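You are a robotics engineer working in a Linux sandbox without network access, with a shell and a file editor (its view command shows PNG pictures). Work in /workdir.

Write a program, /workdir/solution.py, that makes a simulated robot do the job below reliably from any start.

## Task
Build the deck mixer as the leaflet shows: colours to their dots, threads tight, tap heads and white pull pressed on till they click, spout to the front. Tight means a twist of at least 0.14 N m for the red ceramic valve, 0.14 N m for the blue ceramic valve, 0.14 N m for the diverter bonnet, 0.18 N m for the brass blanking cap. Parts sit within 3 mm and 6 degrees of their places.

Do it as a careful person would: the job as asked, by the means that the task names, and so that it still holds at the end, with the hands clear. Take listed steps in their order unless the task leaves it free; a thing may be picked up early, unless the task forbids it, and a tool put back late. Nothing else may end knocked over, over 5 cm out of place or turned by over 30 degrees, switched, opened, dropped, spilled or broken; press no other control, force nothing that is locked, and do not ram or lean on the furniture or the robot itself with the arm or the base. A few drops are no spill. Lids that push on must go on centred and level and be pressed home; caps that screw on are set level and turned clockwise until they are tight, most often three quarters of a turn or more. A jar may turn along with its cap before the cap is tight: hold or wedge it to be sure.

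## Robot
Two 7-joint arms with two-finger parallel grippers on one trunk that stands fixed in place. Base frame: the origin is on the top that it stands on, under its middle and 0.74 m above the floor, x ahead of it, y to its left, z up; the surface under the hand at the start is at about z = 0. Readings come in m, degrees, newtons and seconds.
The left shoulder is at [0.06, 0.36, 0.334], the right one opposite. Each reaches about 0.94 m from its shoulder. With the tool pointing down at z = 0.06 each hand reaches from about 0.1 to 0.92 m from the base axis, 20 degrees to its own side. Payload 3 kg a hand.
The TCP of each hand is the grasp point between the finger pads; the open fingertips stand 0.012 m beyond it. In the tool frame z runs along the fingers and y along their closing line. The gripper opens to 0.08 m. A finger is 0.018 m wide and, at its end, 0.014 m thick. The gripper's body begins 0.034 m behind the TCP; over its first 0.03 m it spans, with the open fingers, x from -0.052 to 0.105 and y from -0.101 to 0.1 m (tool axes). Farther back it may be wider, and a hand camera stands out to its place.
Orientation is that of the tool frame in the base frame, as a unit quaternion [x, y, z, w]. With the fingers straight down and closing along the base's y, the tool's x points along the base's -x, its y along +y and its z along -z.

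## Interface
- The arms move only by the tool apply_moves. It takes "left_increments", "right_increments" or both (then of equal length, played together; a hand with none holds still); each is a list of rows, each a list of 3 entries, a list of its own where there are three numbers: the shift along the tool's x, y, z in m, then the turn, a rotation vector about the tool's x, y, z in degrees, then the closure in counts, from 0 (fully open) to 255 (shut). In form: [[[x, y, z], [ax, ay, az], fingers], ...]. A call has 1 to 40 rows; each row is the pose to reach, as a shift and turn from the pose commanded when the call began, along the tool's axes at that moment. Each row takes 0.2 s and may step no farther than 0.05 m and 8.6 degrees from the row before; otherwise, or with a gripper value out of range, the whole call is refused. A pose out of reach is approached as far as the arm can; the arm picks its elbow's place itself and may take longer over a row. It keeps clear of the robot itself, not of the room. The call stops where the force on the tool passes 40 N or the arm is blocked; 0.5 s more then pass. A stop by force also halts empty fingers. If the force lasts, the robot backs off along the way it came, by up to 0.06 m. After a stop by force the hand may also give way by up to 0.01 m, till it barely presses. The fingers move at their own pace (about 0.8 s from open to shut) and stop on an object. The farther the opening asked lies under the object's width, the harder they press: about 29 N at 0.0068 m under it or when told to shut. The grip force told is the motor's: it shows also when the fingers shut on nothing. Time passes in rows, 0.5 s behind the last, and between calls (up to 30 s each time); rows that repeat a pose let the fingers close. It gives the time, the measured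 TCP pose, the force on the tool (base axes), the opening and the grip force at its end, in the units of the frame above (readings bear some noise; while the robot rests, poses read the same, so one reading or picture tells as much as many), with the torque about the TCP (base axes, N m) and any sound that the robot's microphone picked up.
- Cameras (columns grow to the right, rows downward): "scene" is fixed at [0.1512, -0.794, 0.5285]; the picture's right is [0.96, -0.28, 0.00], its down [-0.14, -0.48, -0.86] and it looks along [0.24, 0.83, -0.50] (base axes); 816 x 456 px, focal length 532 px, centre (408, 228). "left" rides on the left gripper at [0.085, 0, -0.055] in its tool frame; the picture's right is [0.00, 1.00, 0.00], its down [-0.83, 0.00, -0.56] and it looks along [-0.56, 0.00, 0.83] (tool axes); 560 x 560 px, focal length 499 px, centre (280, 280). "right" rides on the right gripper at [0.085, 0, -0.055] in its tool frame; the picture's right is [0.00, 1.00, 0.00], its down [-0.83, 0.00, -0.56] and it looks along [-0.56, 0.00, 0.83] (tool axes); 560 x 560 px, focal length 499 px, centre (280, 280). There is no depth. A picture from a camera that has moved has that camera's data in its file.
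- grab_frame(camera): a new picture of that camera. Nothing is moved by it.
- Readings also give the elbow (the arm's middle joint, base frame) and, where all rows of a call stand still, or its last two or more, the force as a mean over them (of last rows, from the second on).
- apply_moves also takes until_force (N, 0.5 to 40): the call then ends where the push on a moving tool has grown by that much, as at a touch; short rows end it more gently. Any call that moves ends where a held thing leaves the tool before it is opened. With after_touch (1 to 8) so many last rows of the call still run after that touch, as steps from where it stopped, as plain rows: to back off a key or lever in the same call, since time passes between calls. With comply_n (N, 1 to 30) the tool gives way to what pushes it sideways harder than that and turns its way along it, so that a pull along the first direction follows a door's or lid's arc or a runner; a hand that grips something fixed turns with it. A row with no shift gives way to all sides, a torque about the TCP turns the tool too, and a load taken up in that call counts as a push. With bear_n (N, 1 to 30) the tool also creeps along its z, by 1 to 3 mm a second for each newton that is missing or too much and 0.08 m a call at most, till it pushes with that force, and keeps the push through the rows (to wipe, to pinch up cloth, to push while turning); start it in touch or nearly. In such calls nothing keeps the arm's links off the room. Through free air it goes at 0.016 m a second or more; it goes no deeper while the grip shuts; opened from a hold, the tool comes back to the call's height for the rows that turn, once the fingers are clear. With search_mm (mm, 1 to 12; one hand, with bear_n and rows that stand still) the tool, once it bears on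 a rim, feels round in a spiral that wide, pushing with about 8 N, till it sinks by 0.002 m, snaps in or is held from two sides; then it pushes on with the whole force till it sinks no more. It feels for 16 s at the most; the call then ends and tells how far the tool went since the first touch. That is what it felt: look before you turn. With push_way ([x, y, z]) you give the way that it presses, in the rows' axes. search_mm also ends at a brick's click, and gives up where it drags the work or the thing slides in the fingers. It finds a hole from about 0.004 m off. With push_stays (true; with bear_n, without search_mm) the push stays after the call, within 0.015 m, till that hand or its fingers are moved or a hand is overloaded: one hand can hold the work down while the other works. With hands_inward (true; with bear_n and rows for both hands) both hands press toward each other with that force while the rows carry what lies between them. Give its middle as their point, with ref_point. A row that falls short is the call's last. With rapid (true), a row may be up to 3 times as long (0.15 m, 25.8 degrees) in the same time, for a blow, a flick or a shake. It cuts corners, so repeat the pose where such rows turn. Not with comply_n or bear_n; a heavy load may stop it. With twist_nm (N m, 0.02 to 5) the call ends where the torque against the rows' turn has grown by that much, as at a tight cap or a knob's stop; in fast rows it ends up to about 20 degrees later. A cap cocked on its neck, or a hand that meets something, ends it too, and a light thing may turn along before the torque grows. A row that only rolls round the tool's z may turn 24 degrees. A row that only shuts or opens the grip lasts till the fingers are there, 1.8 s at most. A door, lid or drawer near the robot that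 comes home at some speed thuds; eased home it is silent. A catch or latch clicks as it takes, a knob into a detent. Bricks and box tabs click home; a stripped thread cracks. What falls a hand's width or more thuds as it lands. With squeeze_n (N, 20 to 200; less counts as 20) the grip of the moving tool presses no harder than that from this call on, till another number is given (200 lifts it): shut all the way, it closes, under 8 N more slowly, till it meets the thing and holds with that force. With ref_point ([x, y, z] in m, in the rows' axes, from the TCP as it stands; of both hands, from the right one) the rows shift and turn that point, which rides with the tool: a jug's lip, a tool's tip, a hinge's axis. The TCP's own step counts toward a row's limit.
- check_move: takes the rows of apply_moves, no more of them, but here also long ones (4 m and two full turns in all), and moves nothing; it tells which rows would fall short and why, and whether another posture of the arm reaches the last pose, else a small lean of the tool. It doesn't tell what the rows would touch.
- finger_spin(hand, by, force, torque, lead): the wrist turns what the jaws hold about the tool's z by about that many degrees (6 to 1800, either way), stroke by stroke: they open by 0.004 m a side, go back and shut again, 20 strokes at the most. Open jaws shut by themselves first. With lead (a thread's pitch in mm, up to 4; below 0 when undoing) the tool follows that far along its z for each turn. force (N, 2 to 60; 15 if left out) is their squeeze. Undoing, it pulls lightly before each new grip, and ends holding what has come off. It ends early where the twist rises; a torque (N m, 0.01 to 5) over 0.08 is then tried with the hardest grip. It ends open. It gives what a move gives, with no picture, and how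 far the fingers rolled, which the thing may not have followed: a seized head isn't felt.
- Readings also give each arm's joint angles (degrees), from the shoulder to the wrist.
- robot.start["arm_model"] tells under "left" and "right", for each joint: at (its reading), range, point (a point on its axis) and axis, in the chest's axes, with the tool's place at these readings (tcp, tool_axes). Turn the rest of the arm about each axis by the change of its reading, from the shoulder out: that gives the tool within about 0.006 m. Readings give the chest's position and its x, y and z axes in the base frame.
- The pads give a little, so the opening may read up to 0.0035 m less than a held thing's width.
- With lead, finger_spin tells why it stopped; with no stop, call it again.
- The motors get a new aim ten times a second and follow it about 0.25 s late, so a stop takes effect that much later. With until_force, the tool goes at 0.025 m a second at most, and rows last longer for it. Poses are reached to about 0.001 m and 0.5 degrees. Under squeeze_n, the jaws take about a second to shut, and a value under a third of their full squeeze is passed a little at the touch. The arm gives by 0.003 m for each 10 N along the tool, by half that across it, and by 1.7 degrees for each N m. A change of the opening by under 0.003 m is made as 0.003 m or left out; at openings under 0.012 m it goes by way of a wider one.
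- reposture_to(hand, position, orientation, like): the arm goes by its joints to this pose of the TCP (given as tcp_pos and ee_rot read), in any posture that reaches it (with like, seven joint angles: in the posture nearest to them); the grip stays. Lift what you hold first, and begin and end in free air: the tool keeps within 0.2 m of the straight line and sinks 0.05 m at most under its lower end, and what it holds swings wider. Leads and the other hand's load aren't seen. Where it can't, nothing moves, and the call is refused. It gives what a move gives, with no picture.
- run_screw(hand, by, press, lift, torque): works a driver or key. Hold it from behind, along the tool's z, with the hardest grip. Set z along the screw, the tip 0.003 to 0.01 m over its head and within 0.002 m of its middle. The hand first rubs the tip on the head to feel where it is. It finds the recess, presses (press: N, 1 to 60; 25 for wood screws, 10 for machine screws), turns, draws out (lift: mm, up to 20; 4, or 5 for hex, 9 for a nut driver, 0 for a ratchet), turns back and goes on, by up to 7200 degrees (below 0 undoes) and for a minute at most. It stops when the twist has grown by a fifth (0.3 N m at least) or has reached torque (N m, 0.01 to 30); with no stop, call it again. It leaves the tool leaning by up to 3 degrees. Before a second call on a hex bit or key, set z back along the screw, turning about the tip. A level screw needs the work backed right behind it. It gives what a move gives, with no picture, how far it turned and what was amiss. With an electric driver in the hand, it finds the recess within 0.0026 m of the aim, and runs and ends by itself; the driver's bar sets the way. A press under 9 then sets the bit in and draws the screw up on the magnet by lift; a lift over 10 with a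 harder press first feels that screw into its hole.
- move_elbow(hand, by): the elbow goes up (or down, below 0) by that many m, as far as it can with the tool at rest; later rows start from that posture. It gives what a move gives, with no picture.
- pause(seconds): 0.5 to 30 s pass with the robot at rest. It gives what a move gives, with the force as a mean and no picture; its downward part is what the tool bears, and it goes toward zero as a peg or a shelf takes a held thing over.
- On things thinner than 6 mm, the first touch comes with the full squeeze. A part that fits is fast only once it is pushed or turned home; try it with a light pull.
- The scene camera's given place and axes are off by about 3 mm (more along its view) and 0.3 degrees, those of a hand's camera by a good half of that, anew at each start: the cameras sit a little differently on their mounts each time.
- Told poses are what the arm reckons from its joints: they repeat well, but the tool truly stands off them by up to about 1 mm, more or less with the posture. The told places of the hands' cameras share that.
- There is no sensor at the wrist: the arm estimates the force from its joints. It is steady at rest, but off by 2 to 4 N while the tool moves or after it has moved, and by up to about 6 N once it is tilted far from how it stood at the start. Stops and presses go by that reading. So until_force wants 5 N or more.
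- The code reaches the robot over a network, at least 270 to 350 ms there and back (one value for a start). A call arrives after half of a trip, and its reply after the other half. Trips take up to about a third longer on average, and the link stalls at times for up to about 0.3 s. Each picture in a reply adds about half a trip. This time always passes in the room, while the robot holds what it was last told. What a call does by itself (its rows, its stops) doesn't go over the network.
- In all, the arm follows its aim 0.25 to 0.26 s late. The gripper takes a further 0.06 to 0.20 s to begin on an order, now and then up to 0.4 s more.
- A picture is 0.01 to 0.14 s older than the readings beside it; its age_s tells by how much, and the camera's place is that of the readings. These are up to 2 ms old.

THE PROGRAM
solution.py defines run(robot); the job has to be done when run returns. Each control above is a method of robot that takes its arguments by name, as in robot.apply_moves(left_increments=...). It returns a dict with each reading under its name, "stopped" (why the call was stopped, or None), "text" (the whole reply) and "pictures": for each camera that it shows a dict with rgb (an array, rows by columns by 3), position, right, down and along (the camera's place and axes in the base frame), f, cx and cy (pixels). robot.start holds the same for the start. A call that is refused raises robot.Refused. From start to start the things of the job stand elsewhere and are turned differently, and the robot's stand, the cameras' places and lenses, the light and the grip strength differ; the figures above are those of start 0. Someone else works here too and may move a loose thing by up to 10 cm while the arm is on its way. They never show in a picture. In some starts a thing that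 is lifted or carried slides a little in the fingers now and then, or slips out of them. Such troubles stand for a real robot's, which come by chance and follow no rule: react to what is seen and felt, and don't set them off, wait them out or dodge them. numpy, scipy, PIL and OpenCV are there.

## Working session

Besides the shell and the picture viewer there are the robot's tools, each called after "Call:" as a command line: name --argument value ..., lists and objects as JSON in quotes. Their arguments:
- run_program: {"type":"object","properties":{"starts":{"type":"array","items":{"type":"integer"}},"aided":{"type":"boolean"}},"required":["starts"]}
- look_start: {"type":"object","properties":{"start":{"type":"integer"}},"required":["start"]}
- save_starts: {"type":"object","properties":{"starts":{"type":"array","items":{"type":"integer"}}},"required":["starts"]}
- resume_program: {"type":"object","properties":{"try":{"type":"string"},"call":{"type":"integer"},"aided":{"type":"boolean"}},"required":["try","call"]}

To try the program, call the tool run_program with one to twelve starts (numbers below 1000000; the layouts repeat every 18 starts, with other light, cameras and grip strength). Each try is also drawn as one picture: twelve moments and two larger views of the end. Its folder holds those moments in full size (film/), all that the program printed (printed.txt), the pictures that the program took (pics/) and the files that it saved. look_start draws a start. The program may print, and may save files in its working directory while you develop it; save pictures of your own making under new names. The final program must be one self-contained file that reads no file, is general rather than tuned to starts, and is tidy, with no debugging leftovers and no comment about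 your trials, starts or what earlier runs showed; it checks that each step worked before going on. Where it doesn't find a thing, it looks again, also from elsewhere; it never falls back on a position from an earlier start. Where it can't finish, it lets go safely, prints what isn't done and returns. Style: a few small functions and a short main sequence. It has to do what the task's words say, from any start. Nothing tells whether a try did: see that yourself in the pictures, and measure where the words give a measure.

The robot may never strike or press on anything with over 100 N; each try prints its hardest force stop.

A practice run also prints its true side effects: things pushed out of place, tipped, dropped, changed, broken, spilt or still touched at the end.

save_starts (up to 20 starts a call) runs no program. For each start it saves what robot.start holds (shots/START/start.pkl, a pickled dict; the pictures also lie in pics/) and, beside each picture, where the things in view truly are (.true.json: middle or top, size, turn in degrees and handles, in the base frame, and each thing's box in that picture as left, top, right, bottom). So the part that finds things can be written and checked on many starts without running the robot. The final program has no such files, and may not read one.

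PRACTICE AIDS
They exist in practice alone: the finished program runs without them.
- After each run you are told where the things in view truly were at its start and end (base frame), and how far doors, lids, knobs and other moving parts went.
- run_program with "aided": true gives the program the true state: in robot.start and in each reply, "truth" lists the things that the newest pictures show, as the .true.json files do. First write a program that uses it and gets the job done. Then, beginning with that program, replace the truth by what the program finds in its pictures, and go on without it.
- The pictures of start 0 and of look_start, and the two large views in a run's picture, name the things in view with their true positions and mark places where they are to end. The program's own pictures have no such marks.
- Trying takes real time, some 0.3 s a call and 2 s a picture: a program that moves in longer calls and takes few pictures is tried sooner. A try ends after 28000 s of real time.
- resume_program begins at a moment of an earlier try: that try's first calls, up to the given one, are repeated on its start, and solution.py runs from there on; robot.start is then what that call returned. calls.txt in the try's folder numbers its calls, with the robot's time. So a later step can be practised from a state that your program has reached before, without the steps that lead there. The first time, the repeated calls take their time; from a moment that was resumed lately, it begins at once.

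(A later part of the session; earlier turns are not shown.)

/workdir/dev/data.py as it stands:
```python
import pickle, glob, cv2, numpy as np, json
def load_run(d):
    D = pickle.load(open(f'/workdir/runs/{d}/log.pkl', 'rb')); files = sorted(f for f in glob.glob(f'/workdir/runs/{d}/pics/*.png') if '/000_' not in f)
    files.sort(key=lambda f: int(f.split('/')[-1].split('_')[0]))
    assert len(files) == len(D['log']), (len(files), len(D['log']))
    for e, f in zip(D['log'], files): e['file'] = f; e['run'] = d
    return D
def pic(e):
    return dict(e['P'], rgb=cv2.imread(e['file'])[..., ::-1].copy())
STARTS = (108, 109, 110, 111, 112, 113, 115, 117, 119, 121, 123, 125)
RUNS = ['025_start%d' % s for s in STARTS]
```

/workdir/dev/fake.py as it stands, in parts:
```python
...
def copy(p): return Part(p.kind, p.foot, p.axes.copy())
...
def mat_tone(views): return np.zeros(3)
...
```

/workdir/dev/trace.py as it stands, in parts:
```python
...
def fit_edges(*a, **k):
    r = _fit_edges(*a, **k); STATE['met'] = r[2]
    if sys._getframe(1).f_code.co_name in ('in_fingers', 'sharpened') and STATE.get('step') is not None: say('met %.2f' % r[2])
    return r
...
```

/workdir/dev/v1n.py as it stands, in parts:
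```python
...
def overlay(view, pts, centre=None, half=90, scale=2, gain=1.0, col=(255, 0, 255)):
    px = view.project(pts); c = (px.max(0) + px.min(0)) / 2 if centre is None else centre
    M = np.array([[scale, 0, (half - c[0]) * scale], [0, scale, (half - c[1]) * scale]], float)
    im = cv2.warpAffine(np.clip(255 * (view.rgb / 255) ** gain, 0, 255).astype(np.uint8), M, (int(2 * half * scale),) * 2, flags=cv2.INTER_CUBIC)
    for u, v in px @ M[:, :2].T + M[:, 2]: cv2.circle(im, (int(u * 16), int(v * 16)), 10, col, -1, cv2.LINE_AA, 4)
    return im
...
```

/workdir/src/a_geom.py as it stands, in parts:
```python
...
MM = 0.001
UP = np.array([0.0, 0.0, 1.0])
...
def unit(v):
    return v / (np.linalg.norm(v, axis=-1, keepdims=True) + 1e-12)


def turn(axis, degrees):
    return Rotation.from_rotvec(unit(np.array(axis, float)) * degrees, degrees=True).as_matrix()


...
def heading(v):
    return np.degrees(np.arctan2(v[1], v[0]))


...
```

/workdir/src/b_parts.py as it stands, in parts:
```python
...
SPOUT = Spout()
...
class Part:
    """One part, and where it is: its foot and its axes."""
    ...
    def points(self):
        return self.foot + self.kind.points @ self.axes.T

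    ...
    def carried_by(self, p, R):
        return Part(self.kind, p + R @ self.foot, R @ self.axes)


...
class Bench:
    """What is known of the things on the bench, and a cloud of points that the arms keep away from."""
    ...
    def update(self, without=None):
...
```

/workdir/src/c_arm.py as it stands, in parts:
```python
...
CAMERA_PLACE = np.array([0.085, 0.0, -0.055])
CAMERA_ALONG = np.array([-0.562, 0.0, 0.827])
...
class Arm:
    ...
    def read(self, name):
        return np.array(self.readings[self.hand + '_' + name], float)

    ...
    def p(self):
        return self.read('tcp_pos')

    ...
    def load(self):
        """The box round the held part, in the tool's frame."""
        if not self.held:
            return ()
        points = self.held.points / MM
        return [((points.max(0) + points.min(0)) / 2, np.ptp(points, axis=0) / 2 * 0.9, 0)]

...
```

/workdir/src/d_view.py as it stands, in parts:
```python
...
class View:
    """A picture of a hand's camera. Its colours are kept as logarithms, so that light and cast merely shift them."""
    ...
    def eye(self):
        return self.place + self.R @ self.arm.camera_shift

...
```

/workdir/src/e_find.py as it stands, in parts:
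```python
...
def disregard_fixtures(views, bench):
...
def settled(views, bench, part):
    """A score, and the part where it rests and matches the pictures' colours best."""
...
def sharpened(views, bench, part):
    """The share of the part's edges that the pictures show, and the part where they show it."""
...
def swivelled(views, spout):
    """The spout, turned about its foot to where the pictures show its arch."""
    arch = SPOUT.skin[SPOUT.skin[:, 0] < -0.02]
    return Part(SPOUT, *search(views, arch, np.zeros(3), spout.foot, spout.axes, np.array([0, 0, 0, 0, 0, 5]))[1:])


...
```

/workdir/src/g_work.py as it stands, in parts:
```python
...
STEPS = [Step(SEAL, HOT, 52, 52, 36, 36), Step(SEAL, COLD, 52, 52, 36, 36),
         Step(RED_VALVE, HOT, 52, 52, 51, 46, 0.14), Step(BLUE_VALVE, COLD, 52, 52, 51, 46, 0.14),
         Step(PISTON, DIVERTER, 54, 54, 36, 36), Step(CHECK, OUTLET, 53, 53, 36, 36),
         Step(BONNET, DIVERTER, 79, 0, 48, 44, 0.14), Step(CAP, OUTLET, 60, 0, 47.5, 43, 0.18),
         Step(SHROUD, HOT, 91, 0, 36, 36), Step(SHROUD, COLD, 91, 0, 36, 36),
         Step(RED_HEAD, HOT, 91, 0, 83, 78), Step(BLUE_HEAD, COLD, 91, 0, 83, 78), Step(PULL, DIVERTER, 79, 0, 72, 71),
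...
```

```bash
cd /workdir && cat dev/v1n.py; cat dev/trace.py; ls runs/037*; ls runs/037*/pics | tail -5; cat dev/s1.py
```

```text
"""loader for logs written by dev/trace.py"""
import sys, glob, time; sys.path.insert(0, '/workdir/dev')
text = ''.join(open('/workdir/src/' + f + '.py').read() for f in 'a_geom b_parts c_arm d_view e_find f_plan g_work'.split())
exec(text.replace('#LOOKS\n', open('/workdir/dev/looks.txt').read()))
exec(open('/workdir/dev/truth.py').read().split('def make_arms')[0])
from data import load_run, pic; import vis
np.set_printoptions(precision=2, suppress=True, linewidth=200)
def unpack(x): return x and Part(kind_of(x[0]), x[1], x[2])
class A:
    def __init__(s, e, cal=None): s.p, s.R, s.opening, s.camera_shift, s.mat_tone, s.held = e['p'], e['R'], e['opening'], (cal or e)['shift'], (cal or e)['mat_tone'], unpack(e['held'])
def view_of(e, cal=None): return View(pic(e), A(e, cal))
def bench_of(e):
    b = Bench(); b.body, b.mat, b.leaflet, b.holder = e['body'], e['mat'], e['leaflet'], e['holder']
    b.loose, b.fitted = [unpack(x) for x in e['loose']], [unpack(x) for x in e['fitted']]; b.update(); return b
def overlay(view, pts, centre=None, half=90, scale=2, gain=1.0, col=(255, 0, 255)):
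    px = view.project(pts); c = (px.max(0) + px.min(0)) / 2 if centre is None else centre
    M = np.array([[scale, 0, (half - c[0]) * scale], [0, scale, (half - c[1]) * scale]], float)
    im = cv2.warpAffine(np.clip(255 * (view.rgb / 255) ** gain, 0, 255).astype(np.uint8), M, (int(2 * half * scale),) * 2, flags=cv2.INTER_CUBIC)
    for u, v in px @ M[:, :2].T + M[:, 2]: cv2.circle(im, (int(u * 16), int(v * 16)), 10, col, -1, cv2.LINE_AA, 4)
    return im
def runs(pattern): return [d.split('/')[-1] for d in sorted(glob.glob('/workdir/runs/' + pattern))]
def sweeps(D):
    """(views, the entry that follows) for each sweep"""
    log, i = D['log'], 0
    while i < len(log):
        if 'sweep' in log[i]['tag'] and i + 16 <= len(log) and all('sweep' in e['tag'] for e in log[i:i + 16]):
            cal = {h: next((e for e in log[i + 16:] if e['hand'] == h and e['mat_tone'] is not None), None) for h in ('left', 'right')}
            yield i, [view_of(e, cal[e['hand']]) for e in log[i:i + 16]]
            i += 16
        else: i += 1
class NoRobot:
    class Refused(Exception): pass
def world(D, i):
    """bench with arms as at log entry i (planning only)"""
    e = D['log'][i]; b = bench_of(e); readings = {'arm_model': D['model'], 'chest position': D['chest']}
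    b.arms = [Arm(NoRobot(), h, readings, b) for h in ('left', 'right')]
    for a in b.arms:
        q = e['q'][a.hand]; p, R = a.chain.pose(q)
        readings.update({a.hand + '_joint angles': q, a.hand + '_tcp_pos': p[0], a.hand + '_ee_rot': Rotation.from_matrix(R[0]).as_quat(), a.hand + '_width': 0.08})
        if a.hand == e['hand']:
            readings.update({a.hand + '_tcp_pos': e['p'], a.hand + '_ee_rot': Rotation.from_matrix(e['R']).as_quat(), a.hand + '_width': e['opening']}); a.held = unpack(e['held'])
    return b, next(a for a in b.arms if a.hand == e['hand'])
def sh(x):
    if isinstance(x, Part): return '<%s mid %s tilt %.1f hd %.0f>' % (x.kind.name, (x.middle / MM).round(1), x.tilt, heading(x.axis))
    if isinstance(x, Option): return '<c%.0f %s p %s yaw %.0f lean %.0f back %.3f>' % (x.cost, x.arm.hand, (x.p / MM).round(1), heading(-x.R[:, 0]), angle(x.R[:, 2], -UP), x.back)
    return x
# ---- development logging only
import pickle, time, signal, sys, traceback, functools
np.set_printoptions(precision=4, suppress=True, linewidth=250)
LOG, OUT, DEPTH, STATE = [], [None], [0], {}
def say(*a):
    if OUT[0] is None: OUT[0] = open('trace.txt', 'w')
    print('  ' * DEPTH[0] + ' '.join(str(x) for x in a), file=OUT[0], flush=True)
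def pack(p): return p and (p.kind.name, p.foot.copy(), p.axes.copy())
def show(x):
    if isinstance(x, Part): return '<%s foot %s mid %s tilt %.1f hd %.0f>' % (x.kind.name, (x.foot / MM).round(1), (x.middle / MM).round(1), x.tilt, heading(x.axes[:, 0 if x.kind is SPOUT else 2]))
    if isinstance(x, Arm): return x.hand
    if isinstance(x, Step): return '%s@%s' % (x.kind.name, x.site)
    if isinstance(x, Option): return '<c%.0f %s p %s yaw %.0f lean %.0f>' % (x.cost, x.arm.hand, (x.p / MM).round(1), heading(-x.R[:, 0]), angle(x.R[:, 2], -UP))
    if isinstance(x, dict): return {show(k): show(v) for k, v in x.items()}
    if isinstance(x, (float, np.floating)): return round(float(x), 4)
    if isinstance(x, (int, bool, np.bool_, type(None), str)): return x
    if isinstance(x, list) and x and isinstance(x[0], View): return '%d views' % len(x)
    return '.'
QUIET = ('head pan', 'stops so far', 'left_', 'right_', 'chest', 'clock', 'stopped', 'left joints', 'right joints')
_call = Arm.call
def call(self, control, **a):
    STATE['n'] = STATE.get('n', 0) + 1
    try: rep = _call(self, control, **a)
    except Trouble as t: say('REFUSED', t, self.q, np.round(a.get('like', 0)), self.p, a.get('position')); raise
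    STATE['clock'] = self.readings['clock']
    extra = [l for l in rep['text'].split('\n') if l and not l.startswith(QUIET)]
    opts = {k: v for k, v in a.items() if k in ('until_force', 'twist_nm', 'bear_n', 'search_mm', 'squeeze_n')}
    if control != 'grab_frame' and (opts or rep['stopped'] or extra):
        say('    t%.0f' % STATE['clock'], self.hand[0], control[:5], opts, (self.p / MM).round(1), 'yaw %.1f' % heading(-self.R[:, 0]), 'F', self.read('wrist_force'), 'Tz', self.read('ft_torque')[2], 'w', self.opening, 'g', self.read('gripper_force'), (rep['stopped'] or '')[:110], ' | '.join(extra)[:200])
    if control == 'grab_frame':
        P = dict(rep['pictures'][self.hand]); P.pop('rgb'); b = self.bench
        f, names = sys._getframe(1), []
        while f: names.append(f.f_code.co_name); f = f.f_back
        tag = '/'.join(n for n in names[::-1] if n in TRACED + ['sweep'])
        LOG.append(dict(tag=tag, P=P, hand=self.hand, p=self.p, R=self.R, opening=self.opening, q={x.hand: x.q for x in b.arms}, truth=rep.get('truth'), clock=STATE['clock'],
                        held=pack(self.held), shift=self.camera_shift.copy(), mat_tone=self.mat_tone, body=b.body, mat=b.mat, leaflet=b.leaflet, holder=b.holder,
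                        loose=[pack(x) for x in b.loose], fitted=[pack(x) for x in b.fitted], step=STATE.get('step')))
        if 'sweep' not in tag:
            T = sorted((t for t in rep.get('truth') or [] if 'yaw' in t), key=lambda t: np.linalg.norm(t['centre'] - self.p - self.R[:, 2] * 0.04))
            T = [t for t in T if 'body' not in t['name']][:1] + [t for t in T if 'body' in t['name']][:1]
            say('    pic %d t%.0f' % (len(LOG) - 1, STATE['clock']), [(t['name'], (np.array(t['centre']) / MM).round(1).tolist(), t['foot_top_z'], t['yaw'], t['tilt']) for t in T])
    return rep
Arm.call = call
TRACED = 'survey take_stock free_hands stand_back carry_out place fetch fitting_costs take put_down insert inspect drive_home screw press twist_borne reach close_in check_grip check_body seen_closely on_site in_fingers relocate_body colour_share'.split()
LEAVES = 'fitting_costs reach close_in twist_borne seen_closely in_fingers relocate_body colour_share'.split()
def traced(name):
    f = globals()[name]
    def g(*a, **k):
        t0 = time.process_time(); args = [s for s in map(show, a) if s != '.']
        if name == 'carry_out': STATE['step'] = a[1]
        if name not in LEAVES: say(name, *args, 't%.0f' % STATE.get('clock', 0))
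        DEPTH[0] += 1
        try: r = f(*a, **k)
        except Trouble as t:
            DEPTH[0] -= 1; say('!!', name, 'TROUBLE', t); raise
        DEPTH[0] -= 1
        if name == 'survey':
            b = a[0]
            for n in ('mat', 'body', 'leaflet'): say('  ', n, getattr(b, n)[0] / MM, 'yaw %.2f' % heading(getattr(b, n)[1][:, 0]))
            for x in b.loose: say('  ', show(x))
            say('   cameras', [x.camera_shift / MM for x in b.arms])
        more = ['body', a[1].body[0] / MM, 'yaw %.2f' % heading(a[1].body[1][:, 0]), 'met %.2f' % STATE['met']] if name == 'relocate_body' else ['met %.2f' % STATE['met']] if name in ('colour_share',) else []
        if name == 'reach' and r: more = [r.arm.q.round(0)]
        if name in LEAVES or r is not None: say(name, '->', show(r), *more, 'cpu %.1f' % (time.process_time() - t0))
        return r
    g.__name__ = name; globals()[name] = g
for _name in TRACED: traced(_name)
_fit_edges = fit_edges
def fit_edges(*a, **k):
    r = _fit_edges(*a, **k); STATE['met'] = r[2]
    if sys._getframe(1).f_code.co_name in ('in_fingers', 'sharpened') and STATE.get('step') is not None: say('met %.2f' % r[2])
    return r
def _alarm(*a): raise SystemExit('watchdog')
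_run = run
def run(robot):
    signal.signal(signal.SIGALRM, _alarm); signal.alarm(7000)
    t0 = time.time()
    try: _run(robot)
    except BaseException: say(traceback.format_exc()); print(traceback.format_exc()[-600:])
    say('END clock', STATE.get('clock'), 'calls', STATE.get('n'), 'pics', len(LOG), 'cpu %.0f real %.0f' % (time.process_time(), time.time() - t0))
    pickle.dump(dict(model=robot.start.get('arm_model'), chest=robot.start['chest position'], log=LOG), open('log.pkl', 'wb'))
calls.txt
film
film.png
log.pkl
pics
printed.txt
solution.py
trace.txt
1676_left.png
1679_left.json
1679_left.png
996_left.json
996_left.png
exec(open('/workdir/dev/v1n.py').read())
def variant(outline):
    global SPOUT
    K = Kind('x', outline, 91)
    SPOUT.corners, SPOUT.faces, SPOUT.section = K.corners, K.faces, K.section
V = {'old': [(0, 0), (11, 0, 'brass'), (11, 25, 'brass'), (16, 25, 'chrome'), (16, 30, 'chrome'), (10.5, 35, 'chrome'), (10.5, 72, 'chrome~'), (0, 72, 'chrome~')],
 'a': [(0, 0), (11, 0, 'brass'), (11, 8.5, 'brass'), (11, 10.5, 'black'), (11, 25, 'brass'), (16, 25, 'chrome'), (16, 33, 'chrome'), (10.5, 33, 'chrome'), (10.5, 72, 'chrome~'), (0, 72, 'chrome~')],
 'b': [(0, 0), (11, 0, 'brass'), (11, 8.5, 'brass'), (11, 10.5, 'black'), (11, 25, 'brass'), (16, 25, 'chrome'), (16, 32, 'chrome'), (15, 33, 'chrome'), (10.5, 33, 'chrome'), (10.5, 72, 'chrome~'), (0, 72, 'chrome~')]}
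for name, o in V.items():
    variant(o); out = []; out2 = []
    for r in runs('036_*')[:8]:
        D = load_run(r); log = D['log']
        idx = [i for i, e in enumerate(log) if e['step'] is not None and 'spout' in str(e['step'][0] if isinstance(e['step'], tuple) else e['step'])] if 0 else None
        views = [view_of(e) for e in log[-3:]]; b = bench_of(log[-3])
        part = Part(SPOUT, np.r_[0, 0, 36] * MM, SPOUT.LEAN).carried_by(*b.body)
        *motion, met = fit_edges(views, [part], np.eye(3), (0.6, 0.6, 2, 1.5, 1.5, 0), b.assembly)
        part = swivelled(views, part.carried_by(*motion)).seen_from(*b.body)
        out.append('%.2f z%.1f h%.0f' % (met, part.foot[2] / MM, heading(part.axes[:, 0])))
        views = [view_of(e) for e in log[-9:-6]]; b = bench_of(log[-9]); sp = [p for p in b.loose if p.kind is SPOUT][0]
        met, sp2 = sharpened(views, b, sp); out2.append('%.2f' % met)
    print(name, out, out2)
```

```bash
cd /workdir && grep -v '^\s*met' runs/037*/trace.txt | cut -c1-220 | head -150
```

```text
model from /workdir/runs/036_start181/log.pkl
survey t0
   mat [352.5332 -81.6536   0.    ] yaw 0.30
   body [308.0342 -81.8276   0.    ] yaw -0.22
   leaflet [511.9924 -94.1154   0.    ] yaw -0.41
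   <swivel spout foot [ 450.7 -386.9    6.6] mid [ 448.6 -386.9   42.6] tilt 3.3 hd 1>
   cameras [array([-0.3197,  1.7657,  2.655 ]), array([ 2.7782, -1.0619, -1.6217])]
fitting_costs -> {'left': 1.0, 'right': 35.5589} cpu 0.1
take <swivel spout foot [ 450.7 -386.9    6.6] mid [ 448.6 -386.9   42.6] tilt 3.3 hd 1> {'left': 1.0, 'right': 35.5589} t1800
  reach -> <c36 right p [ 440.4 -387.    97.2] yaw 1 lean 3> [ -2. -10.  -3. 162.  -0.  24.  -5.] cpu 0.2
      pic 16 t1827 []
      pic 17 t1829 []
      pic 18 t1834 []
  seen_closely -> <swivel spout foot [ 450.9 -386.1    6.6] mid [ 448.8 -386.1   42.6] tilt 3.3 hd 1> cpu 0.3
        t1840 r apply {'until_force': 10} [ 440.  -386.3  100.9] yaw 1.3 F [0.5 0.2 1.3] Tz 0.28 w 0.0399 g 0.0  
        t1842 r apply {'until_force': 10} [ 441.5 -386.    98.2] yaw 1.3 F [0.3 0.4 0.1] Tz 0.14 w 0.0399 g 0.0  
  close_in -> None cpu 0.0
      t1844 r apply {'squeeze_n': 30} [ 441.4 -386.2   98.2] yaw 1.1 F [0.2 0.4 0.3] Tz 0.1 w 0.0209 g 24.2  
  check_grip right <swivel spout foot [-4.  0. 92.] mid [-4.1 -0.  56. ] tilt 179.9 hd -180> t1846
take -> right cpu 0.6
STRESS drop 0 [ 0.3915 -0.3077  0.1633]
free_hands t1850
take_stock swivel spout@(0, 0) t1856
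  reach -> <c18 left p [308.  -81.8 132. ] yaw 180 lean 0> [  34.    6.   27.  135.   -4.   40. -117.] cpu 0.2
  inspect left swivel spout@(0, 0) t1872
        pic 19 t1872 []
        pic 20 t1875 []
        pic 21 t1879 []
    on_site 3 views swivel spout@(0, 0) t1882
      relocate_body -> True body [308.801  -82.6812   0.02  ] yaw -0.34 met 0.66 cpu 3.2
      colour_share -> 0.8473 met 0.33 cpu 0.3
      colour_share -> 0.8195 met 0.36 cpu 0.1
      colour_share -> 0.8058 met 0.32 cpu 0.1
      colour_share -> 0.8227 met 0.32 cpu 0.1
  survey t1882
     mat [352.2994 -82.256    0.    ] yaw 0.11
     body [308.0024 -82.0178   0.    ] yaw -0.36
     leaflet [512.5744 -94.6787   0.    ] yaw -0.35
     <swivel spout foot [ 397.6 -324.8   23.5] mid [ 374.2 -352.1   21.7] tilt 92.8 hd -41>
     cameras [array([-0.1735,  1.7473,  2.71  ]), array([ 3.0996, -1.2877, -1.7236])]
carry_out 13 swivel spout@(0, 0) t1946
  place swivel spout@(0, 0) t1946
    fetch swivel spout@(0, 0) t1946
      fitting_costs -> {'left': 1.0, 'right': 31.1989} cpu 0.1
      take <swivel spout foot [ 397.6 -324.8   23.5] mid [ 374.2 -352.1   21.7] tilt 92.8 hd -41> {'left': 1.0, 'right': 31.1989} t1946
        reach -> <c340 right p [ 354.7 -374.9   22. ] yaw 49 lean 30> [  -4.    5.   -5.  167.  107.   27. -163.] cpu 0.8
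            pic 38 t1973 []
            pic 39 t1975 []
        seen_closely -> <swivel spout foot [ 398.8 -323.8   23.5] mid [ 377.2 -352.5   21.7] tilt 92.8 hd -37> cpu 0.2
              t1981 r apply {'until_force': 10} [ 358.  -378.1   24.6] yaw 52.8 F [ 0.2 -0.7  0.3] Tz 0.17 w 0.035 g 0.1  
              t1983 r apply {'until_force': 10} [ 359.2 -376.2   22.5] yaw 52.8 F [ 0.7 -1.   0.4] Tz 0.22 w 0.035 g 0.1  
        close_in -> None cpu 0.0
            t1986 r apply {'squeeze_n': 30} [ 359.6 -376.4   22.5] yaw 53.3 F [ 1.2 -0.9 -0.1] Tz 0.24 w 0.0205 g 24.5  
        check_grip right <swivel spout foot [-57.4   0.   31.7] mid [-25.3   0.2  15.4] tilt 116.9 hd -90> t1988
      take -> right cpu 1.1
    fetch -> right cpu 1.2
    insert right swivel spout@(0, 0) t1988
      reach -> None cpu 0.0
    !! insert TROUBLE no arm has a clear way to the mixer body
  !! place TROUBLE no arm has a clear way to the mixer body
  free_hands t1988
    put_down right {'left': 1, 'right': 1} t1991
        REFUSED it slipped out of the fingers [   3.4   -6.8    2.   158.    64.1   35.2 -155.6] [   9.  -10.   -2.  153.   54.   46. -164.] [ 0.4439 -0.2819  0.1577] [0.4522256532788512, -0.24142456463793174, 0.20452270
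      !! reach TROUBLE it slipped out of the fingers
    !! put_down TROUBLE it slipped out of the fingers
  !! free_hands TROUBLE it slipped out of the fingers
  free_hands t1998
  take_stock swivel spout@(0, 0) t2004
    reach -> <c18 left p [308. -82. 132.] yaw 180 lean 0> [  39.    6.   21.  135.   -4.   40. -117.] cpu 0.2
    inspect left swivel spout@(0, 0) t2018
          pic 40 t2018 []
          pic 41 t2020 []
          pic 42 t2024 []
      on_site 3 views swivel spout@(0, 0) t2026
        relocate_body -> True body [308.9455 -82.564   -0.1163] yaw -0.29 met 0.64 cpu 2.7
        colour_share -> 0.7941 met 0.34 cpu 0.3
        colour_share -> 0.8293 met 0.37 cpu 0.0
        colour_share -> 0.8039 met 0.34 cpu 0.0
        colour_share -> 0.8088 met 0.34 cpu 0.0
    survey t2026
       mat [352.146  -81.6896   0.    ] yaw 0.15
       body [307.5809 -81.8294   0.    ] yaw -0.30
       leaflet [512.1956 -94.8603   0.    ] yaw -0.03
       <swivel spout foot [ 480.4 -207.3   23.9] mid [ 475.3 -242.9   21.5] tilt 93.7 hd -8>
       cameras [array([-0.1833,  1.8695,  2.8192]), array([ 2.9543, -1.1517, -1.5608])]
  place swivel spout@(0, 0) t2091
    fetch swivel spout@(0, 0) t2091
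      fitting_costs -> {'left': 1.0, 'right': 30.6798} cpu 0.1
      take <swivel spout foot [ 480.4 -207.3   23.9] mid [ 475.3 -242.9   21.5] tilt 93.7 hd -8> {'left': 1.0, 'right': 30.6798} t2091
        reach -> <c935 left p [ 419.9 -314.9   20.1] yaw -8 lean 0> [62. 58. -1. 66.  1. 56. 54.] cpu 0.6
            pic 59 t2124 []
            pic 60 t2126 []
            pic 61 t2131 []
        seen_closely -> <swivel spout foot [ 480.5 -208.    23.9] mid [ 475.2 -243.6   21.5] tilt 93.7 hd -8> cpu 0.3
              t2137 l apply {'until_force': 10} [ 419.3 -315.2   25.2] yaw -8.5 F [-1.3  1.   0.1] Tz -0.18 w 0.035 g 0.0  
              t2139 l apply {'until_force': 10} [ 419.3 -314.9   19.9] yaw -8.5 F [-1.8  0.4  0.2] Tz -0.11 w 0.035 g 0.1  
        close_in -> None cpu 0.0
            t2142 l apply {'squeeze_n': 30} [ 419.8 -314.8   19.8] yaw -8.4 F [-2.5  1.   0.2] Tz -0.14 w 0.0205 g 24.8  
        check_grip left <swivel spout foot [-44.4 114.5  -4. ] mid [-44.4  78.5  -1.8] tilt 86.4 hd 180> t2144
      take -> left cpu 1.0
      put_down left {'left': 1.0, 'right': 30.6798} t2144
        reach -> None cpu 0.0
        reach -> <c325 left p [396.6 146.4  25.1] yaw 60 lean 0> [ 40.   7.  -6. 156.   3.  17.  90.] cpu 38.5
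            t2189 l apply {'until_force': 6} [397.  146.5  20.2] yaw 59.9 F [-1.  -0.1 -2.8] Tz -0.06 w 0.0205 g 24.7 stopped in row 11 (left hand): the force on the tool changed by as much as was asked; the commanded po
      take <swivel spout foot [320.2 242.4  21.9] mid [351.3 224.3  21.9] tilt 90.0 hd 60> {'left': 1.0, 'right': 30.6798} t2193
        reach -> <c300 left p [377.3 209.3  22. ] yaw 150 lean 30> [  27.   17.   -1.  138.   -2.   55. -182.] cpu 0.3
            pic 62 t2206 []
            pic 63 t2209 []
            pic 64 t2213 []
        seen_closely -> <swivel spout foot [321.2 243.9  21.9] mid [353.8 228.6  21.9] tilt 90.0 hd 65> cpu 0.3
              t2220 l apply {'until_force': 10} [382.2 214.7  25.5] yaw 155.2 F [-2.7  1.1 -1.2] Tz -0.11 w 0.0365 g 0.1  
              t2222 l apply {'until_force': 10} [380.9 216.1  22.8] yaw 155.2 F [-3.7  1.2 -1.6] Tz -0.24 w 0.0365 g 0.0  
        close_in -> None cpu 0.0
            t2225 l apply {'squeeze_n': 30} [380.8 216.4  22.1] yaw 155.2 F [-3.6  1.3 -0.9] Tz -0.11 w 0.0205 g 24.2  
        check_grip left <swivel spout foot [-56.8   0.3  33. ] mid [-25.6   0.3  15. ] tilt 120.0 hd -88> t2227
      take -> left cpu 0.7
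    fetch -> left cpu 40.3
    insert left swivel spout@(0, 0) t2227
      reach -> <c6 left p [307.7 -82.  166.7] yaw -60 lean 60> [ 60.  56.   1.  56.  -0. 129.   1.] cpu 0.7
      check_grip left t2240
      check_body left t2240
            pic 65 t2240 []
            pic 66 t2243 []
            pic 67 t2247 []
        relocate_body -> True body [308.9499 -81.4526  -0.119 ] yaw -0.22 met 0.61 cpu 2.5
          t2256 l apply {'until_force': 12} [309.3 -82.3 131.9] yaw -59.7 F [-4.4  2.1 -3.1] Tz -0.24 w 0.0205 g 24.7  
          t2259 l apply {'until_force': 8} [308.4 -81.9 122.2] yaw -59.9 F [-3.9  2.7 -2.1] Tz -0.24 w 0.0205 g 24.3 stopped in row 9 (left hand): the force on the tool changed by as much as was asked; the commanded pose
          t2278 l apply {'bear_n': 8, 'search_mm': np.int64(6)} [309.2 -83.   99.3] yaw -59.1 F [-2.5  1.   5.8] Tz -0.27 w 0.0205 g 24.5  the left tool went since the first touch: [0.0004, -0.0009, -0.0016]
    fetch swivel spout@(0, 0) t2283
      fitting_costs -> {'left': 1.0, 'right': 1.0} cpu 0.0
      take <swivel spout foot [308.4 -82.7  33.7] mid [308.8 -82.8  69.7] tilt 0.6 hd -153> {'left': 1.0, 'right': 1.0} t2283
        reach -> <c1 left p [313.8 -80.5 124.6] yaw -153 lean 1> [ 53.   6.   7. 135.  -0.  39. -93.] cpu 0.2
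            pic 68 t2293 []
        seen_closely -> None cpu 0.1
            pic 69 t2296 []
            pic 70 t2300 []
        seen_closely -> <swivel spout foot [308.4 -82.5  33.7] mid [308.8 -82.5  69.7] tilt 0.6 hd -140> cpu 0.3
              t2307 l apply {'until_force': 10} [313.3 -79.2 128.7] yaw -140.7 F [-1.3 -0.3  0. ] Tz -0.2 w 0.0395 g 0.0  
              t2308 l apply {'until_force': 10} [313.4 -79.5 125.1] yaw -140.2 F [-1.3  0.  -0.5] Tz -0.04 w 0.0395 g 0.2  
        close_in -> None cpu 0.0
            t2311 l apply {'squeeze_n': 30} [313.2 -79.2 125. ] yaw -140.2 F [-1.1  0.3 -0.3] Tz -0.11 w 0.0209 g 24.3  
        check_grip left <swivel spout foot [-5.  -0.1 91.4] mid [-5.  -0.  55.4] tilt 180.0 hd -180> t2313
      take -> left cpu 0.7
    fetch -> left cpu 0.7
    insert left swivel spout@(0, 0) t2313
      reach -> <c0 left p [303.9 -81.5 132.3] yaw 0 lean 0> [ 54.   5.   7. 136.  -1.  40.  62.] cpu 0.3
      check_grip left t2324
      check_body left t2324
            pic 71 t2324 []
            pic 72 t2326 []
```

```bash
cd /workdir && ls -la runs/037*/log.pkl; ls runs/037*/pics | wc -l; ls runs/037*/pics | sort -n | grep png | tr '\n' ' '; cat runs/037*/pics/1679_left.json; cat dev/data.py; grep -v '^\s*met' runs/037*/trace.txt | cut -c1-220 | sed -n 150,260p
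```

```text
-rw-r--r-- 1 agent agent 0 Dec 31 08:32 runs/037_start181/log.pkl
330
996_left.png 1002_left.png 1004_left.png 1006_left.png 1008_left.png 1010_left.png 1012_left.png 1014_left.png 1016_left.png 1023_right.png 1025_right.png 1027_right.png 1029_right.png 1031_right.png 1033_right.png 1035_right.png 1037_right.png 1043_right.png 1045_right.png 1048_right.png 1070_left.png 1072_left.png 1075_left.png 1082_left.png 1084_left.png 1086_left.png 1088_left.png 1090_left.png 1092_left.png 1094_left.png 1096_left.png 1104_right.png 1106_right.png 1108_right.png 1110_right.png 1112_right.png 1114_right.png 1116_right.png 1118_right.png 1123_right.png 1125_right.png 1147_left.png 1149_left.png 1153_left.png 1160_left.png 1162_left.png 1164_left.png 1166_left.png 1168_left.png 1170_left.png 1172_left.png 1174_left.png 1181_right.png 1183_right.png 1185_right.png 1187_right.png 1189_right.png 1191_right.png 1193_right.png 1195_right.png 1204_left.png 1206_left.png 1210_left.png 1235_left.png 1237_left.png 1240_left.png 1256_left.png 1258_left.png 1261_left.png 1276_left.png 1278_left.png 1281_left.png 1295_left.png 1297_left.png 1300_left.png 1307_left.png 1309_left.png 1312_left.png 1320_left.png 1322_left.png 1325_left.png 1351_left.png 1353_left.png 1356_left.png 1363_left.png 1365_left.png 1367_left.png 1369_left.png 1371_left.png 1373_left.png 1375_left.png 1377_left.png 1384_right.png 1386_right.png 1388_right.png 1390_right.png 1392_right.png 1394_right.png 1396_right.png 1398_right.png 1404_right.png 1406_right.png 1409_right.png 1423_left.png 1425_left.png 1428_left.png 1435_left.png 1437_left.png 1439_left.png 1441_left.png 1443_left.png 1445_left.png 1447_left.png 1449_left.png 1456_right.png 1458_right.png 1460_right.png 1462_right.png 1464_right.png 1466_right.png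 1468_right.png 1470_right.png 1476_right.png 1478_right.png 1481_right.png 1507_right.png 1509_right.png 1512_right.png 1519_right.png 1521_right.png 1524_right.png 1542_left.png 1544_left.png 1548_left.png 1556_left.png 1558_left.png 1560_left.png 1562_left.png 1564_left.png 1566_left.png 1568_left.png 1570_left.png 1577_right.png 1579_right.png 1581_right.png 1583_right.png 1585_right.png 1587_right.png 1589_right.png 1591_right.png 1599_left.png 1601_left.png 1617_left.png 1619_left.png 1622_left.png 1637_left.png 1649_left.png 1651_left.png 1654_left.png 1661_left.png 1663_left.png 1666_left.png 1674_left.png 1676_left.png 1679_left.png {"position": [0.2082, -0.0332, 0.2378], "right": [0.0066, 1.0, -0.0038], "down": [0.7884, -0.0028, 0.6151], "along": [0.6151, -0.007, -0.7884], "f": 498.7, "cx": 280.0, "cy": 280.0, "age_s": 0.053}import pickle, glob, cv2, numpy as np, json
def load_run(d):
    D = pickle.load(open(f'/workdir/runs/{d}/log.pkl', 'rb')); files = sorted(f for f in glob.glob(f'/workdir/runs/{d}/pics/*.png') if '/000_' not in f)
    files.sort(key=lambda f: int(f.split('/')[-1].split('_')[0]))
    assert len(files) == len(D['log']), (len(files), len(D['log']))
    for e, f in zip(D['log'], files): e['file'] = f; e['run'] = d
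    return D
def pic(e):
    return dict(e['P'], rgb=cv2.imread(e['file'])[..., ::-1].copy())
STARTS = (108, 109, 110, 111, 112, 113, 115, 117, 119, 121, 123, 125)
RUNS = ['025_start%d' % s for s in STARTS]
            pic 72 t2326 []
            pic 73 t2330 []
        relocate_body -> True body [307.7605 -81.8697  -0.2145] yaw -0.33 met 0.60 cpu 2.5
          t2339 l apply {'until_force': 12} [302.9 -81.4 157.4] yaw 0.0 F [-2.1  0.5 -1.7] Tz -0.05 w 0.0209 g 24.6  
          t2344 l apply {'until_force': 8} [302.2 -82.1 126.6] yaw -0.1 F [-2.2  1.6 -2.2] Tz -0.11 w 0.0209 g 24.4  
    inspect left swivel spout@(0, 0) t2348
          pic 74 t2348 []
          pic 75 t2351 []
          pic 76 t2355 []
      on_site 3 views swivel spout@(0, 0) t2357
        relocate_body -> True body [307.6847 -81.8695  -0.2507] yaw -0.30 met 0.71 cpu 2.8
        colour_share -> 0.8571 met 0.77 cpu 0.3
        colour_share -> 0.8571 met 0.76 cpu 0.1
        colour_share -> 0.8636 met 0.77 cpu 0.1
        colour_share -> 0.8444 met 0.77 cpu 0.1
      on_site -> <swivel spout foot [ 0.2 -0.1 38.1] mid [-1.7 -0.4 74. ] tilt 3.1 hd 3> cpu 3.4
    inspect -> <swivel spout foot [ 0.2 -0.1 38.1] mid [-1.7 -0.4 74. ] tilt 3.1 hd 3> cpu 3.5
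  drive_home swivel spout@(0, 0) t2357
carry_out -> True cpu 79.3
fitting_costs -> {'left': 1.0, 'right': 52.9681} cpu 0.1
take <swivel spout foot [307.7 -81.9  37.8] mid [305.6 -81.9  73.8] tilt 3.3 hd -0> {'left': 1.0, 'right': 52.9681} t2357
  reach -> <c1 left p [297.5 -81.8 128.4] yaw -0 lean 3> [ 64.   4.  -2. 138.  -5.  37.  66.] cpu 0.1
      pic 77 t2366 []
      pic 78 t2368 []
      pic 79 t2373 []
  seen_closely -> <swivel spout foot [307.6 -82.1  37.8] mid [305.6 -82.2  73.8] tilt 3.3 hd 4> cpu 0.4
        t2380 l apply {'until_force': 10} [297.2 -82.4 132. ] yaw 3.4 F [-1.5  1.3  0.5] Tz -0.07 w 0.0399 g 0.1  
        t2381 l apply {'until_force': 10} [297.3 -83.6 128.8] yaw 4.0 F [-1.1  0.5  0.7] Tz -0.2 w 0.0399 g 0.1  
  close_in -> None cpu 0.0
      t2384 l apply {'squeeze_n': 30} [297.4 -82.9 128.8] yaw 4.0 F [-2.1 -0.9  0.4] Tz -0.22 w 0.0209 g 24.7  
  check_grip left <swivel spout foot [-4.6  0.4 91.4] mid [-4.8  0.3 55.4] tilt 179.7 hd -180> t2386
take -> left cpu 0.6
reach -> <c11 left p [ 425.6 -293.2  114.8] yaw -90 lean 0> [ 60.  46.   1.  73.  -0.  61. -29.] cpu 0.3
STRESS drop 1 [ 0.4259 -0.2925  0.1749]
free_hands t2399
take_stock swivel spout@(0, 0) t2404
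  reach -> <c18 left p [307.7 -81.9 131.7] yaw 180 lean 0> [  59.    5.    2.  135.   -0.   40. -120.] cpu 0.1
  inspect left swivel spout@(0, 0) t2412
        pic 80 t2412 []
        pic 81 t2415 []
        pic 82 t2419 []
    on_site 3 views swivel spout@(0, 0) t2421
      relocate_body -> True body [309.2519 -82.6824  -0.1325] yaw -0.31 met 0.66 cpu 2.8
      colour_share -> 0.801 met 0.37 cpu 0.3
      colour_share -> 0.8195 met 0.39 cpu 0.0
      colour_share -> 0.8 met 0.35 cpu 0.0
      colour_share -> 0.7854 met 0.34 cpu 0.0
  survey t2421
     mat [352.2205 -81.885    0.    ] yaw 0.20
     body [307.8899 -81.7763   0.    ] yaw -0.31
     leaflet [523.5378 -95.9737   0.    ] yaw 2.41
     <swivel spout foot [ 441.6 -295.1   29.9] mid [ 469.  -272.9   23. ] tilt 101.1 hd -53>
     cameras [array([-0.5789,  1.9251,  2.8859]), array([ 2.7919, -1.1503, -1.5001])]
carry_out 13 swivel spout@(0, 0) t2486
  place swivel spout@(0, 0) t2486
    fetch swivel spout@(0, 0) t2486
      fitting_costs -> {'left': 1.0, 'right': 25.2976} cpu 0.1
      take <swivel spout foot [ 441.6 -295.1   29.9] mid [ 469.  -272.9   23. ] tilt 101.1 hd -53> {'left': 1.0, 'right': 25.2976} t2486
        reach -> <c920 right p [ 487.3 -258.1   19. ] yaw 39 lean 0> [ 14.  13.  -0. 148.  -1.  19. -24.] cpu 0.2
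            pic 99 t2509 []
            pic 100 t2511 []
            pic 101 t2516 []
        seen_closely -> None cpu 0.3
      !! take TROUBLE the swivel spout is not where it was
    !! fetch TROUBLE the swivel spout is not where it was
  !! place TROUBLE the swivel spout is not where it was
  free_hands t2518
  take_stock swivel spout@(0, 0) t2523
    reach -> <c18 left p [307.9 -81.8 132. ] yaw 180 lean 0> [  53.    5.    8.  135.   -1.   40. -119.] cpu 0.2
    inspect left swivel spout@(0, 0) t2538
          pic 102 t2538 []
          pic 103 t2541 []
          pic 104 t2545 []
      on_site 3 views swivel spout@(0, 0) t2548
        relocate_body -> True body [308.475  -82.7773  -0.2109] yaw -0.29 met 0.65 cpu 2.8
        colour_share -> 0.7951 met 0.34 cpu 0.2
        colour_share -> 0.8235 met 0.38 cpu 0.0
        colour_share -> 0.7941 met 0.35 cpu 0.1
        colour_share -> 0.803 met 0.34 cpu 0.0
    survey t2548
       mat [352.3766 -82.1133   0.    ] yaw 0.15
       body [307.9601 -81.8398   0.    ] yaw -0.35
       leaflet [523.7652 -95.6778   0.    ] yaw 2.36
       <swivel spout foot [ 442.3 -294.6   26.6] mid [ 470.4 -272.9   20.6] tilt 99.5 hd -54>
       cameras [array([-0.2238,  1.9118,  2.696 ]), array([ 2.9668, -1.1366, -1.8127])]
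  place swivel spout@(0, 0) t2612
    fetch swivel spout@(0, 0) t2612
      fitting_costs -> {'left': 1.0, 'right': 21.6296} cpu 0.1
      take <swivel spout foot [ 442.3 -294.6   26.6] mid [ 470.4 -272.9   20.6] tilt 99.5 hd -54> {'left': 1.0, 'right': 21.6296} t2612
        reach -> <c920 right p [ 489.1 -258.5   19. ] yaw 38 lean 0> [ 14.  13.  -1. 148.   0.  19. -24.] cpu 0.2
            pic 121 t2634 []
            pic 122 t2637 []
            pic 123 t2641 []
        seen_closely -> <swivel spout foot [ 442.2 -294.8   26.6] mid [ 469.  -271.5   20.6] tilt 99.5 hd -51> cpu 0.3
              t2648 r apply {'until_force': 10} [ 487.5 -256.3   22.7] yaw 40.9 F [0.6 2.  0.9] Tz -0.01 w 0.035 g 0.1  
              t2649 r apply {'until_force': 10} [ 486.1 -255.8   19.2] yaw 41.0 F [0.7 2.7 0.5] Tz 0.09 w 0.035 g 0.1  
        close_in -> None cpu 0.0
            t2652 r apply {'squeeze_n': 30} [ 486.6 -256.1   19.4] yaw 41.3 F [1.5 2.9 0.3] Tz 0.03 w 0.0205 g 26.7  
        check_grip right <swivel spout foot [58.9  0.2 -7.3] mid [23.4  0.1 -1.3] tilt 80.4 hd -88> t2654
      take -> right cpu 0.6
      put_down right {'left': 1.0, 'right': 21.6296} t2654
        reach -> None cpu 0.0
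        reach -> <c336 right p [318.7 183.   29.3] yaw 60 lean 9> [ 62.  27.   3. 125.  -5.  20.   8.] cpu 26.0
            t2694 r apply {'until_force': 6} [319.3 183.5  22.3] yaw 60.3 F [0.2 4.1 1.7] Tz -0.19 w 0.0205 g 28.0  
      take <swivel spout foot [289.9 132.   22. ] mid [307.8 163.2  22. ] tilt 90.0 hd -30> {'left': 1.0, 'right': 21.6296} t2698
        reach -> <c300 right p [327.6 198.   22. ] yaw -120 lean 30> [  58.   57.    9.   67.   -5.   86. -174.] cpu 0.3
            pic 124 t2710 []
            pic 125 t2712 []
            pic 126 t2717 []
        seen_closely -> <swivel spout foot [287.1 129.2  22. ] mid [313.3 153.8  22. ] tilt 90.0 hd -47> cpu 0.4
      take <swivel spout foot [287.1 129.2  22. ] mid [313.3 153.8  22. ] tilt 90.0 hd -47> {'left': 1.0, 'right': 21.6296} t2719
```

```bash
cd /workdir && grep -v '^\s*met' runs/037*/trace.txt | cut -c1-200 | sed -n 260,330p | grep -E "pic|seen_closely|take <|swivel spout foot|TROUBLE" ; cat > dev/s2.py <<'EOF'
exec(open('/workdir/dev/v1n.py').read())
import json
files = sorted((f for f in glob.glob('/workdir/runs/037_start181/pics/*.png')), key=lambda f: int(f.split('/')[-1].split('_')[0]))
SHIFT = {'left': np.array([-0.3, 1.85, 2.75]) * MM, 'right': np.array([2.9, -1.15, -1.6]) * MM}; TONE = {}
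class B: pass
def V(i, opening=0.036):
    f = files[i]; P = json.load(open(f[:-4] + '.json')); P['rgb'] = cv2.imread(f)[..., ::-1].copy(); hand = f.split('_')[-1][:-4]
    A_ = unit(np.array([P['right'], P['down'], P['along']])); T = np.array([[0, 1, 0], np.cross(CAMERA_ALONG, [0, 1, 0]), CAMERA_ALONG])
    R = Rotation.from_matrix(A_.T @ T).as_matrix()
    a = B(); a.R, a.p, a.opening, a.held, a.camera_shift, a.mat_tone = R, np.array(P['position']) - R @ CAMERA_PLACE, opening, None, SHIFT[hand], TONE.get(hand)
    return View(P, a)
TONE['left'] = mat_tone([V(i, 0.08) for i in range(8)]); TONE['right'] = mat_tone([V(i, 0.08) for i in range(8, 16)])
bench = Bench(); bench.mat = (np.array([352.3, -82, 0]) * MM, turn(UP, 0.15)); bench.body = (np.array([308, -82, 0]) * MM, turn(UP, -0.3)); bench.leaflet = (np.array([512, -95, 0]) * MM, np.eye(3))
bench.fitted = [Part(s.kind, np.r_[s.site, s.seat] * MM, np.eye(3)) for s in STEPS[:13]]; bench.update()
def SP(foot, mid, hd):
    z = unit(np.array(mid, float) - foot); x = np.array([np.cos(np.radians(hd)), np.sin(np.radians(hd)), 0]); x = unit(x - z * (x @ z))
    return Part(SPOUT, np.array(foot) * MM, np.c_[x, np.cross(z, x), z])
def sh2(p): return p and 'foot %s mid %s tilt %.1f hd %.1f xz %.2f' % ((p.foot / MM).round(1), (p.middle / MM).round(1), p.tilt, heading(p.axes[:, 0]), p.axes[2, 0])
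CASES = [((38, 39), SP([397.6, -324.8, 23.5], [374.2, -352.1, 21.7], -41)), ((59, 60, 61), SP([480.4, -207.3, 23.9], [475.3, -242.9, 21.5], -8)),
         ((62, 63, 64), SP([320.2, 242.4, 21.9], [351.3, 224.3, 21.9], 60)), ((99, 100, 101), SP([441.6, -295.1, 29.9], [469, -272.9, 23], -53)),
         ((121, 122, 123), SP([442.3, -294.6, 26.6], [470.4, -272.9, 20.6], -54)), ((124, 125, 126), SP([289.9, 132, 22], [307.8, 163.2, 22], -30))]
if __name__ == '__main__':
    ims = []
    for idx, part in CASES:
        views = [V(i) for i in idx]; disregard_fixtures(views, bench)
        print(idx, 'prior', sh2(part))
        met, a = sharpened(views, bench, part); a = swivelled(views, a); print('   old     %.2f' % met, sh2(a))
        score, b = settled(views, bench, part); print('   settled %.0f' % score, sh2(b))
        met, c = sharpened(views, bench, b); print('   sharp   %.2f' % met, sh2(c))
        *motion, met = fit_edges(views, [b], np.eye(3), (2.5, 2.5, 0.8, 2, 2, 3)); d = b.carried_by(*motion); print('   sharp6  %.2f' % met, sh2(d))
        ims.append(np.hstack([overlay(views[0], x.points[::3], centre=np.array([280, 280]), half=280, scale=0.7) for x in (a, c)]))
    cv2.imwrite('/workdir/dev/o.png', np.vstack([np.hstack(ims[i:i + 2]) for i in (0, 2, 4)])[..., ::-1])
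EOF
python3 dev/s2.py
```

```text
      take <swivel spout foot [287.1 129.2  22. ] mid [313.3 153.8  22. ] tilt 90.0 hd -47> {'left': 1.0, 'right': 21.6296} t2719
            pic 127 t2725 []
            pic 128 t2728 []
            pic 129 t2732 []
        seen_closely -> <swivel spout foot [279.8 135.   22. ] mid [309.3 155.6  22. ] tilt 90.0 hd -55> cpu 0.4
        !! close_in TROUBLE the fingers do not get to their place
      !! take TROUBLE the fingers do not get to their place
    !! fetch TROUBLE the fingers do not get to their place
  !! place TROUBLE the fingers do not get to their place
          pic 130 t2765 []
          pic 131 t2767 []
          pic 132 t2771 []
       <swivel spout foot [288.2 133.3  23.6] mid [305.3 164.9  21.6] tilt 93.1 hd -28>
      take <swivel spout foot [288.2 133.3  23.6] mid [305.3 164.9  21.6] tilt 93.1 hd -28> {'left': 1.0, 'right': 26.5183} t2841
            pic 149 t2874 []
            pic 150 t2877 []
        seen_closely -> <swivel spout foot [289.1 134.2  23.6] mid [305.2 166.4  21.6] tilt 93.1 hd -27> cpu 0.2
        check_grip left <swivel spout foot [-66.9  -0.5  36.2] mid [-34.7  -0.6  20.2] tilt 116.5 hd 90> t2889
            pic 151 t2903 []
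            pic 152 t2906 []
            pic 153 t2910 []
      take <swivel spout foot [308.9 -82.   37.4] mid [309.  -82.   73.4] tilt 0.1 hd 44> {'left': 1.0, 'right': 1.0} t2928
            pic 154 t2939 []
        seen_closely -> <swivel spout foot [309.1 -82.2  37.4] mid [309.2 -82.2  73.4] tilt 0.1 hd 50> cpu 0.1
        check_grip left <swivel spout foot [ 4.8  1.  91.4] mid [ 4.9  0.6 55.4] tilt 179.4 hd -0> t2950
(38, 39) prior foot [ 397.6 -324.8   23.5] mid [ 374.2 -352.1   21.7] tilt 92.9 hd -40.6 xz 0.00
   old     0.53 foot [ 400.2 -321.9   23.5] mid [ 378.1 -350.2   21.7] tilt 92.9 hd -38.1 xz 0.00
   settled 9633 foot [ 397.  -324.6   23.4] mid [ 374.2 -352.4   21.7] tilt 92.7 hd -39.2 xz -0.01
   sharp   0.53 foot [ 399.3 -322.2   23.4] mid [ 376.5 -350.    21.7] tilt 92.7 hd -39.2 xz -0.01
   sharp6  0.87 foot [ 409.4 -311.8   13.7] mid [ 386.2 -339.1   17.7] tilt 83.6 hd -39.6 xz 0.11
(59, 60, 61) prior foot [ 480.4 -207.3   23.9] mid [ 475.3 -242.9   21.5] tilt 93.8 hd -8.2 xz -0.00
   old     0.65 foot [ 480.9 -208.4   23.9] mid [ 477.  -244.1   21.5] tilt 93.8 hd -6.3 xz -0.00
   settled 8905 foot [ 482.3 -208.8   23.9] mid [ 476.5 -244.2   21.6] tilt 93.8 hd -9.1 xz -0.02
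   sharp   0.63 foot [ 481.4 -208.6   23.9] mid [ 475.7 -244.1   21.6] tilt 93.8 hd -9.1 xz -0.02
   sharp6  0.69 foot [ 480.  -208.5   24.6] mid [ 475.3 -244.1   22. ] tilt 94.1 hd -7.4 xz -0.01
(62, 63, 64) prior foot [320.2 242.4  21.9] mid [351.3 224.3  21.9] tilt 90.0 hd 59.8 xz 0.00
   old     0.53 foot [321.1 244.   21.9] mid [355.5 233.5  21.9] tilt 90.0 hd 73.0 xz 0.00
   settled 4124 foot [318.5 238.3  24.3] mid [351.1 223.3  21.5] tilt 94.4 hd 65.5 xz -0.04
   sharp   0.51 foot [319.1 241.8  24.3] mid [351.8 226.8  21.5] tilt 94.4 hd 65.5 xz -0.04
   sharp6  0.68 foot [321.3 241.1  19.7] mid [353.8 225.9  22.5] tilt 85.6 hd 65.1 xz 0.02
(99, 100, 101) prior foot [ 441.6 -295.1   29.9] mid [ 469.1 -272.9   23. ] tilt 101.1 hd -51.1 xz -0.01
   old     0.36 foot [ 442.4 -295.8   29.9] mid [ 471.4 -275.6   23. ] tilt 101.1 hd -55.1 xz -0.01
   settled 6839 foot [ 442.7 -294.7   27.4] mid [ 470.9 -273.2   21.5] tilt 99.5 hd -53.8 xz -0.11
   sharp   0.44 foot [ 442.  -294.8   27.4] mid [ 470.3 -273.3   21.5] tilt 99.5 hd -53.8 xz -0.11
   sharp6  0.54 foot [ 442.6 -295.3   28.1] mid [ 470.1 -273.1   21.3] tilt 100.9 hd -52.3 xz -0.11
(121, 122, 123) prior foot [ 442.3 -294.6   26.6] mid [ 470.4 -272.9   20.6] tilt 99.6 hd -52.4 xz -0.00
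   old     0.43 foot [ 442.2 -294.8   26.6] mid [ 471.9 -275.2   20.6] tilt 99.6 hd -56.7 xz -0.00
   settled 6660 foot [ 442.7 -294.2   27.1] mid [ 471.1 -272.9   21.2] tilt 99.5 hd -54.2 xz -0.11
   sharp   0.40 foot [ 442.  -294.8   27.1] mid [ 470.4 -273.5   21.2] tilt 99.5 hd -54.2 xz -0.11
   sharp6  0.50 foot [ 442.6 -295.2   27.5] mid [ 470.1 -273.    20.6] tilt 101.0 hd -52.4 xz -0.12
(124, 125, 126) prior foot [289.9 132.   22. ] mid [307.8 163.2  22. ] tilt 90.0 hd -29.8 xz 0.00
   old     0.51 foot [287.  129.1  22. ] mid [310.  156.8  22. ] tilt 90.0 hd -39.8 xz 0.00
   settled 6487 foot [287.  131.6  23. ] mid [306.1 162.1  21.8] tilt 91.9 hd -32.1 xz 0.03
   sharp   0.51 foot [285.7 129.4  23. ] mid [304.9 159.9  21.8] tilt 91.9 hd -32.1 xz 0.03
   sharp6  0.66 foot [287.7 132.   24.8] mid [306.1 162.9  22.6] tilt 93.6 hd -30.7 xz 0.04
```

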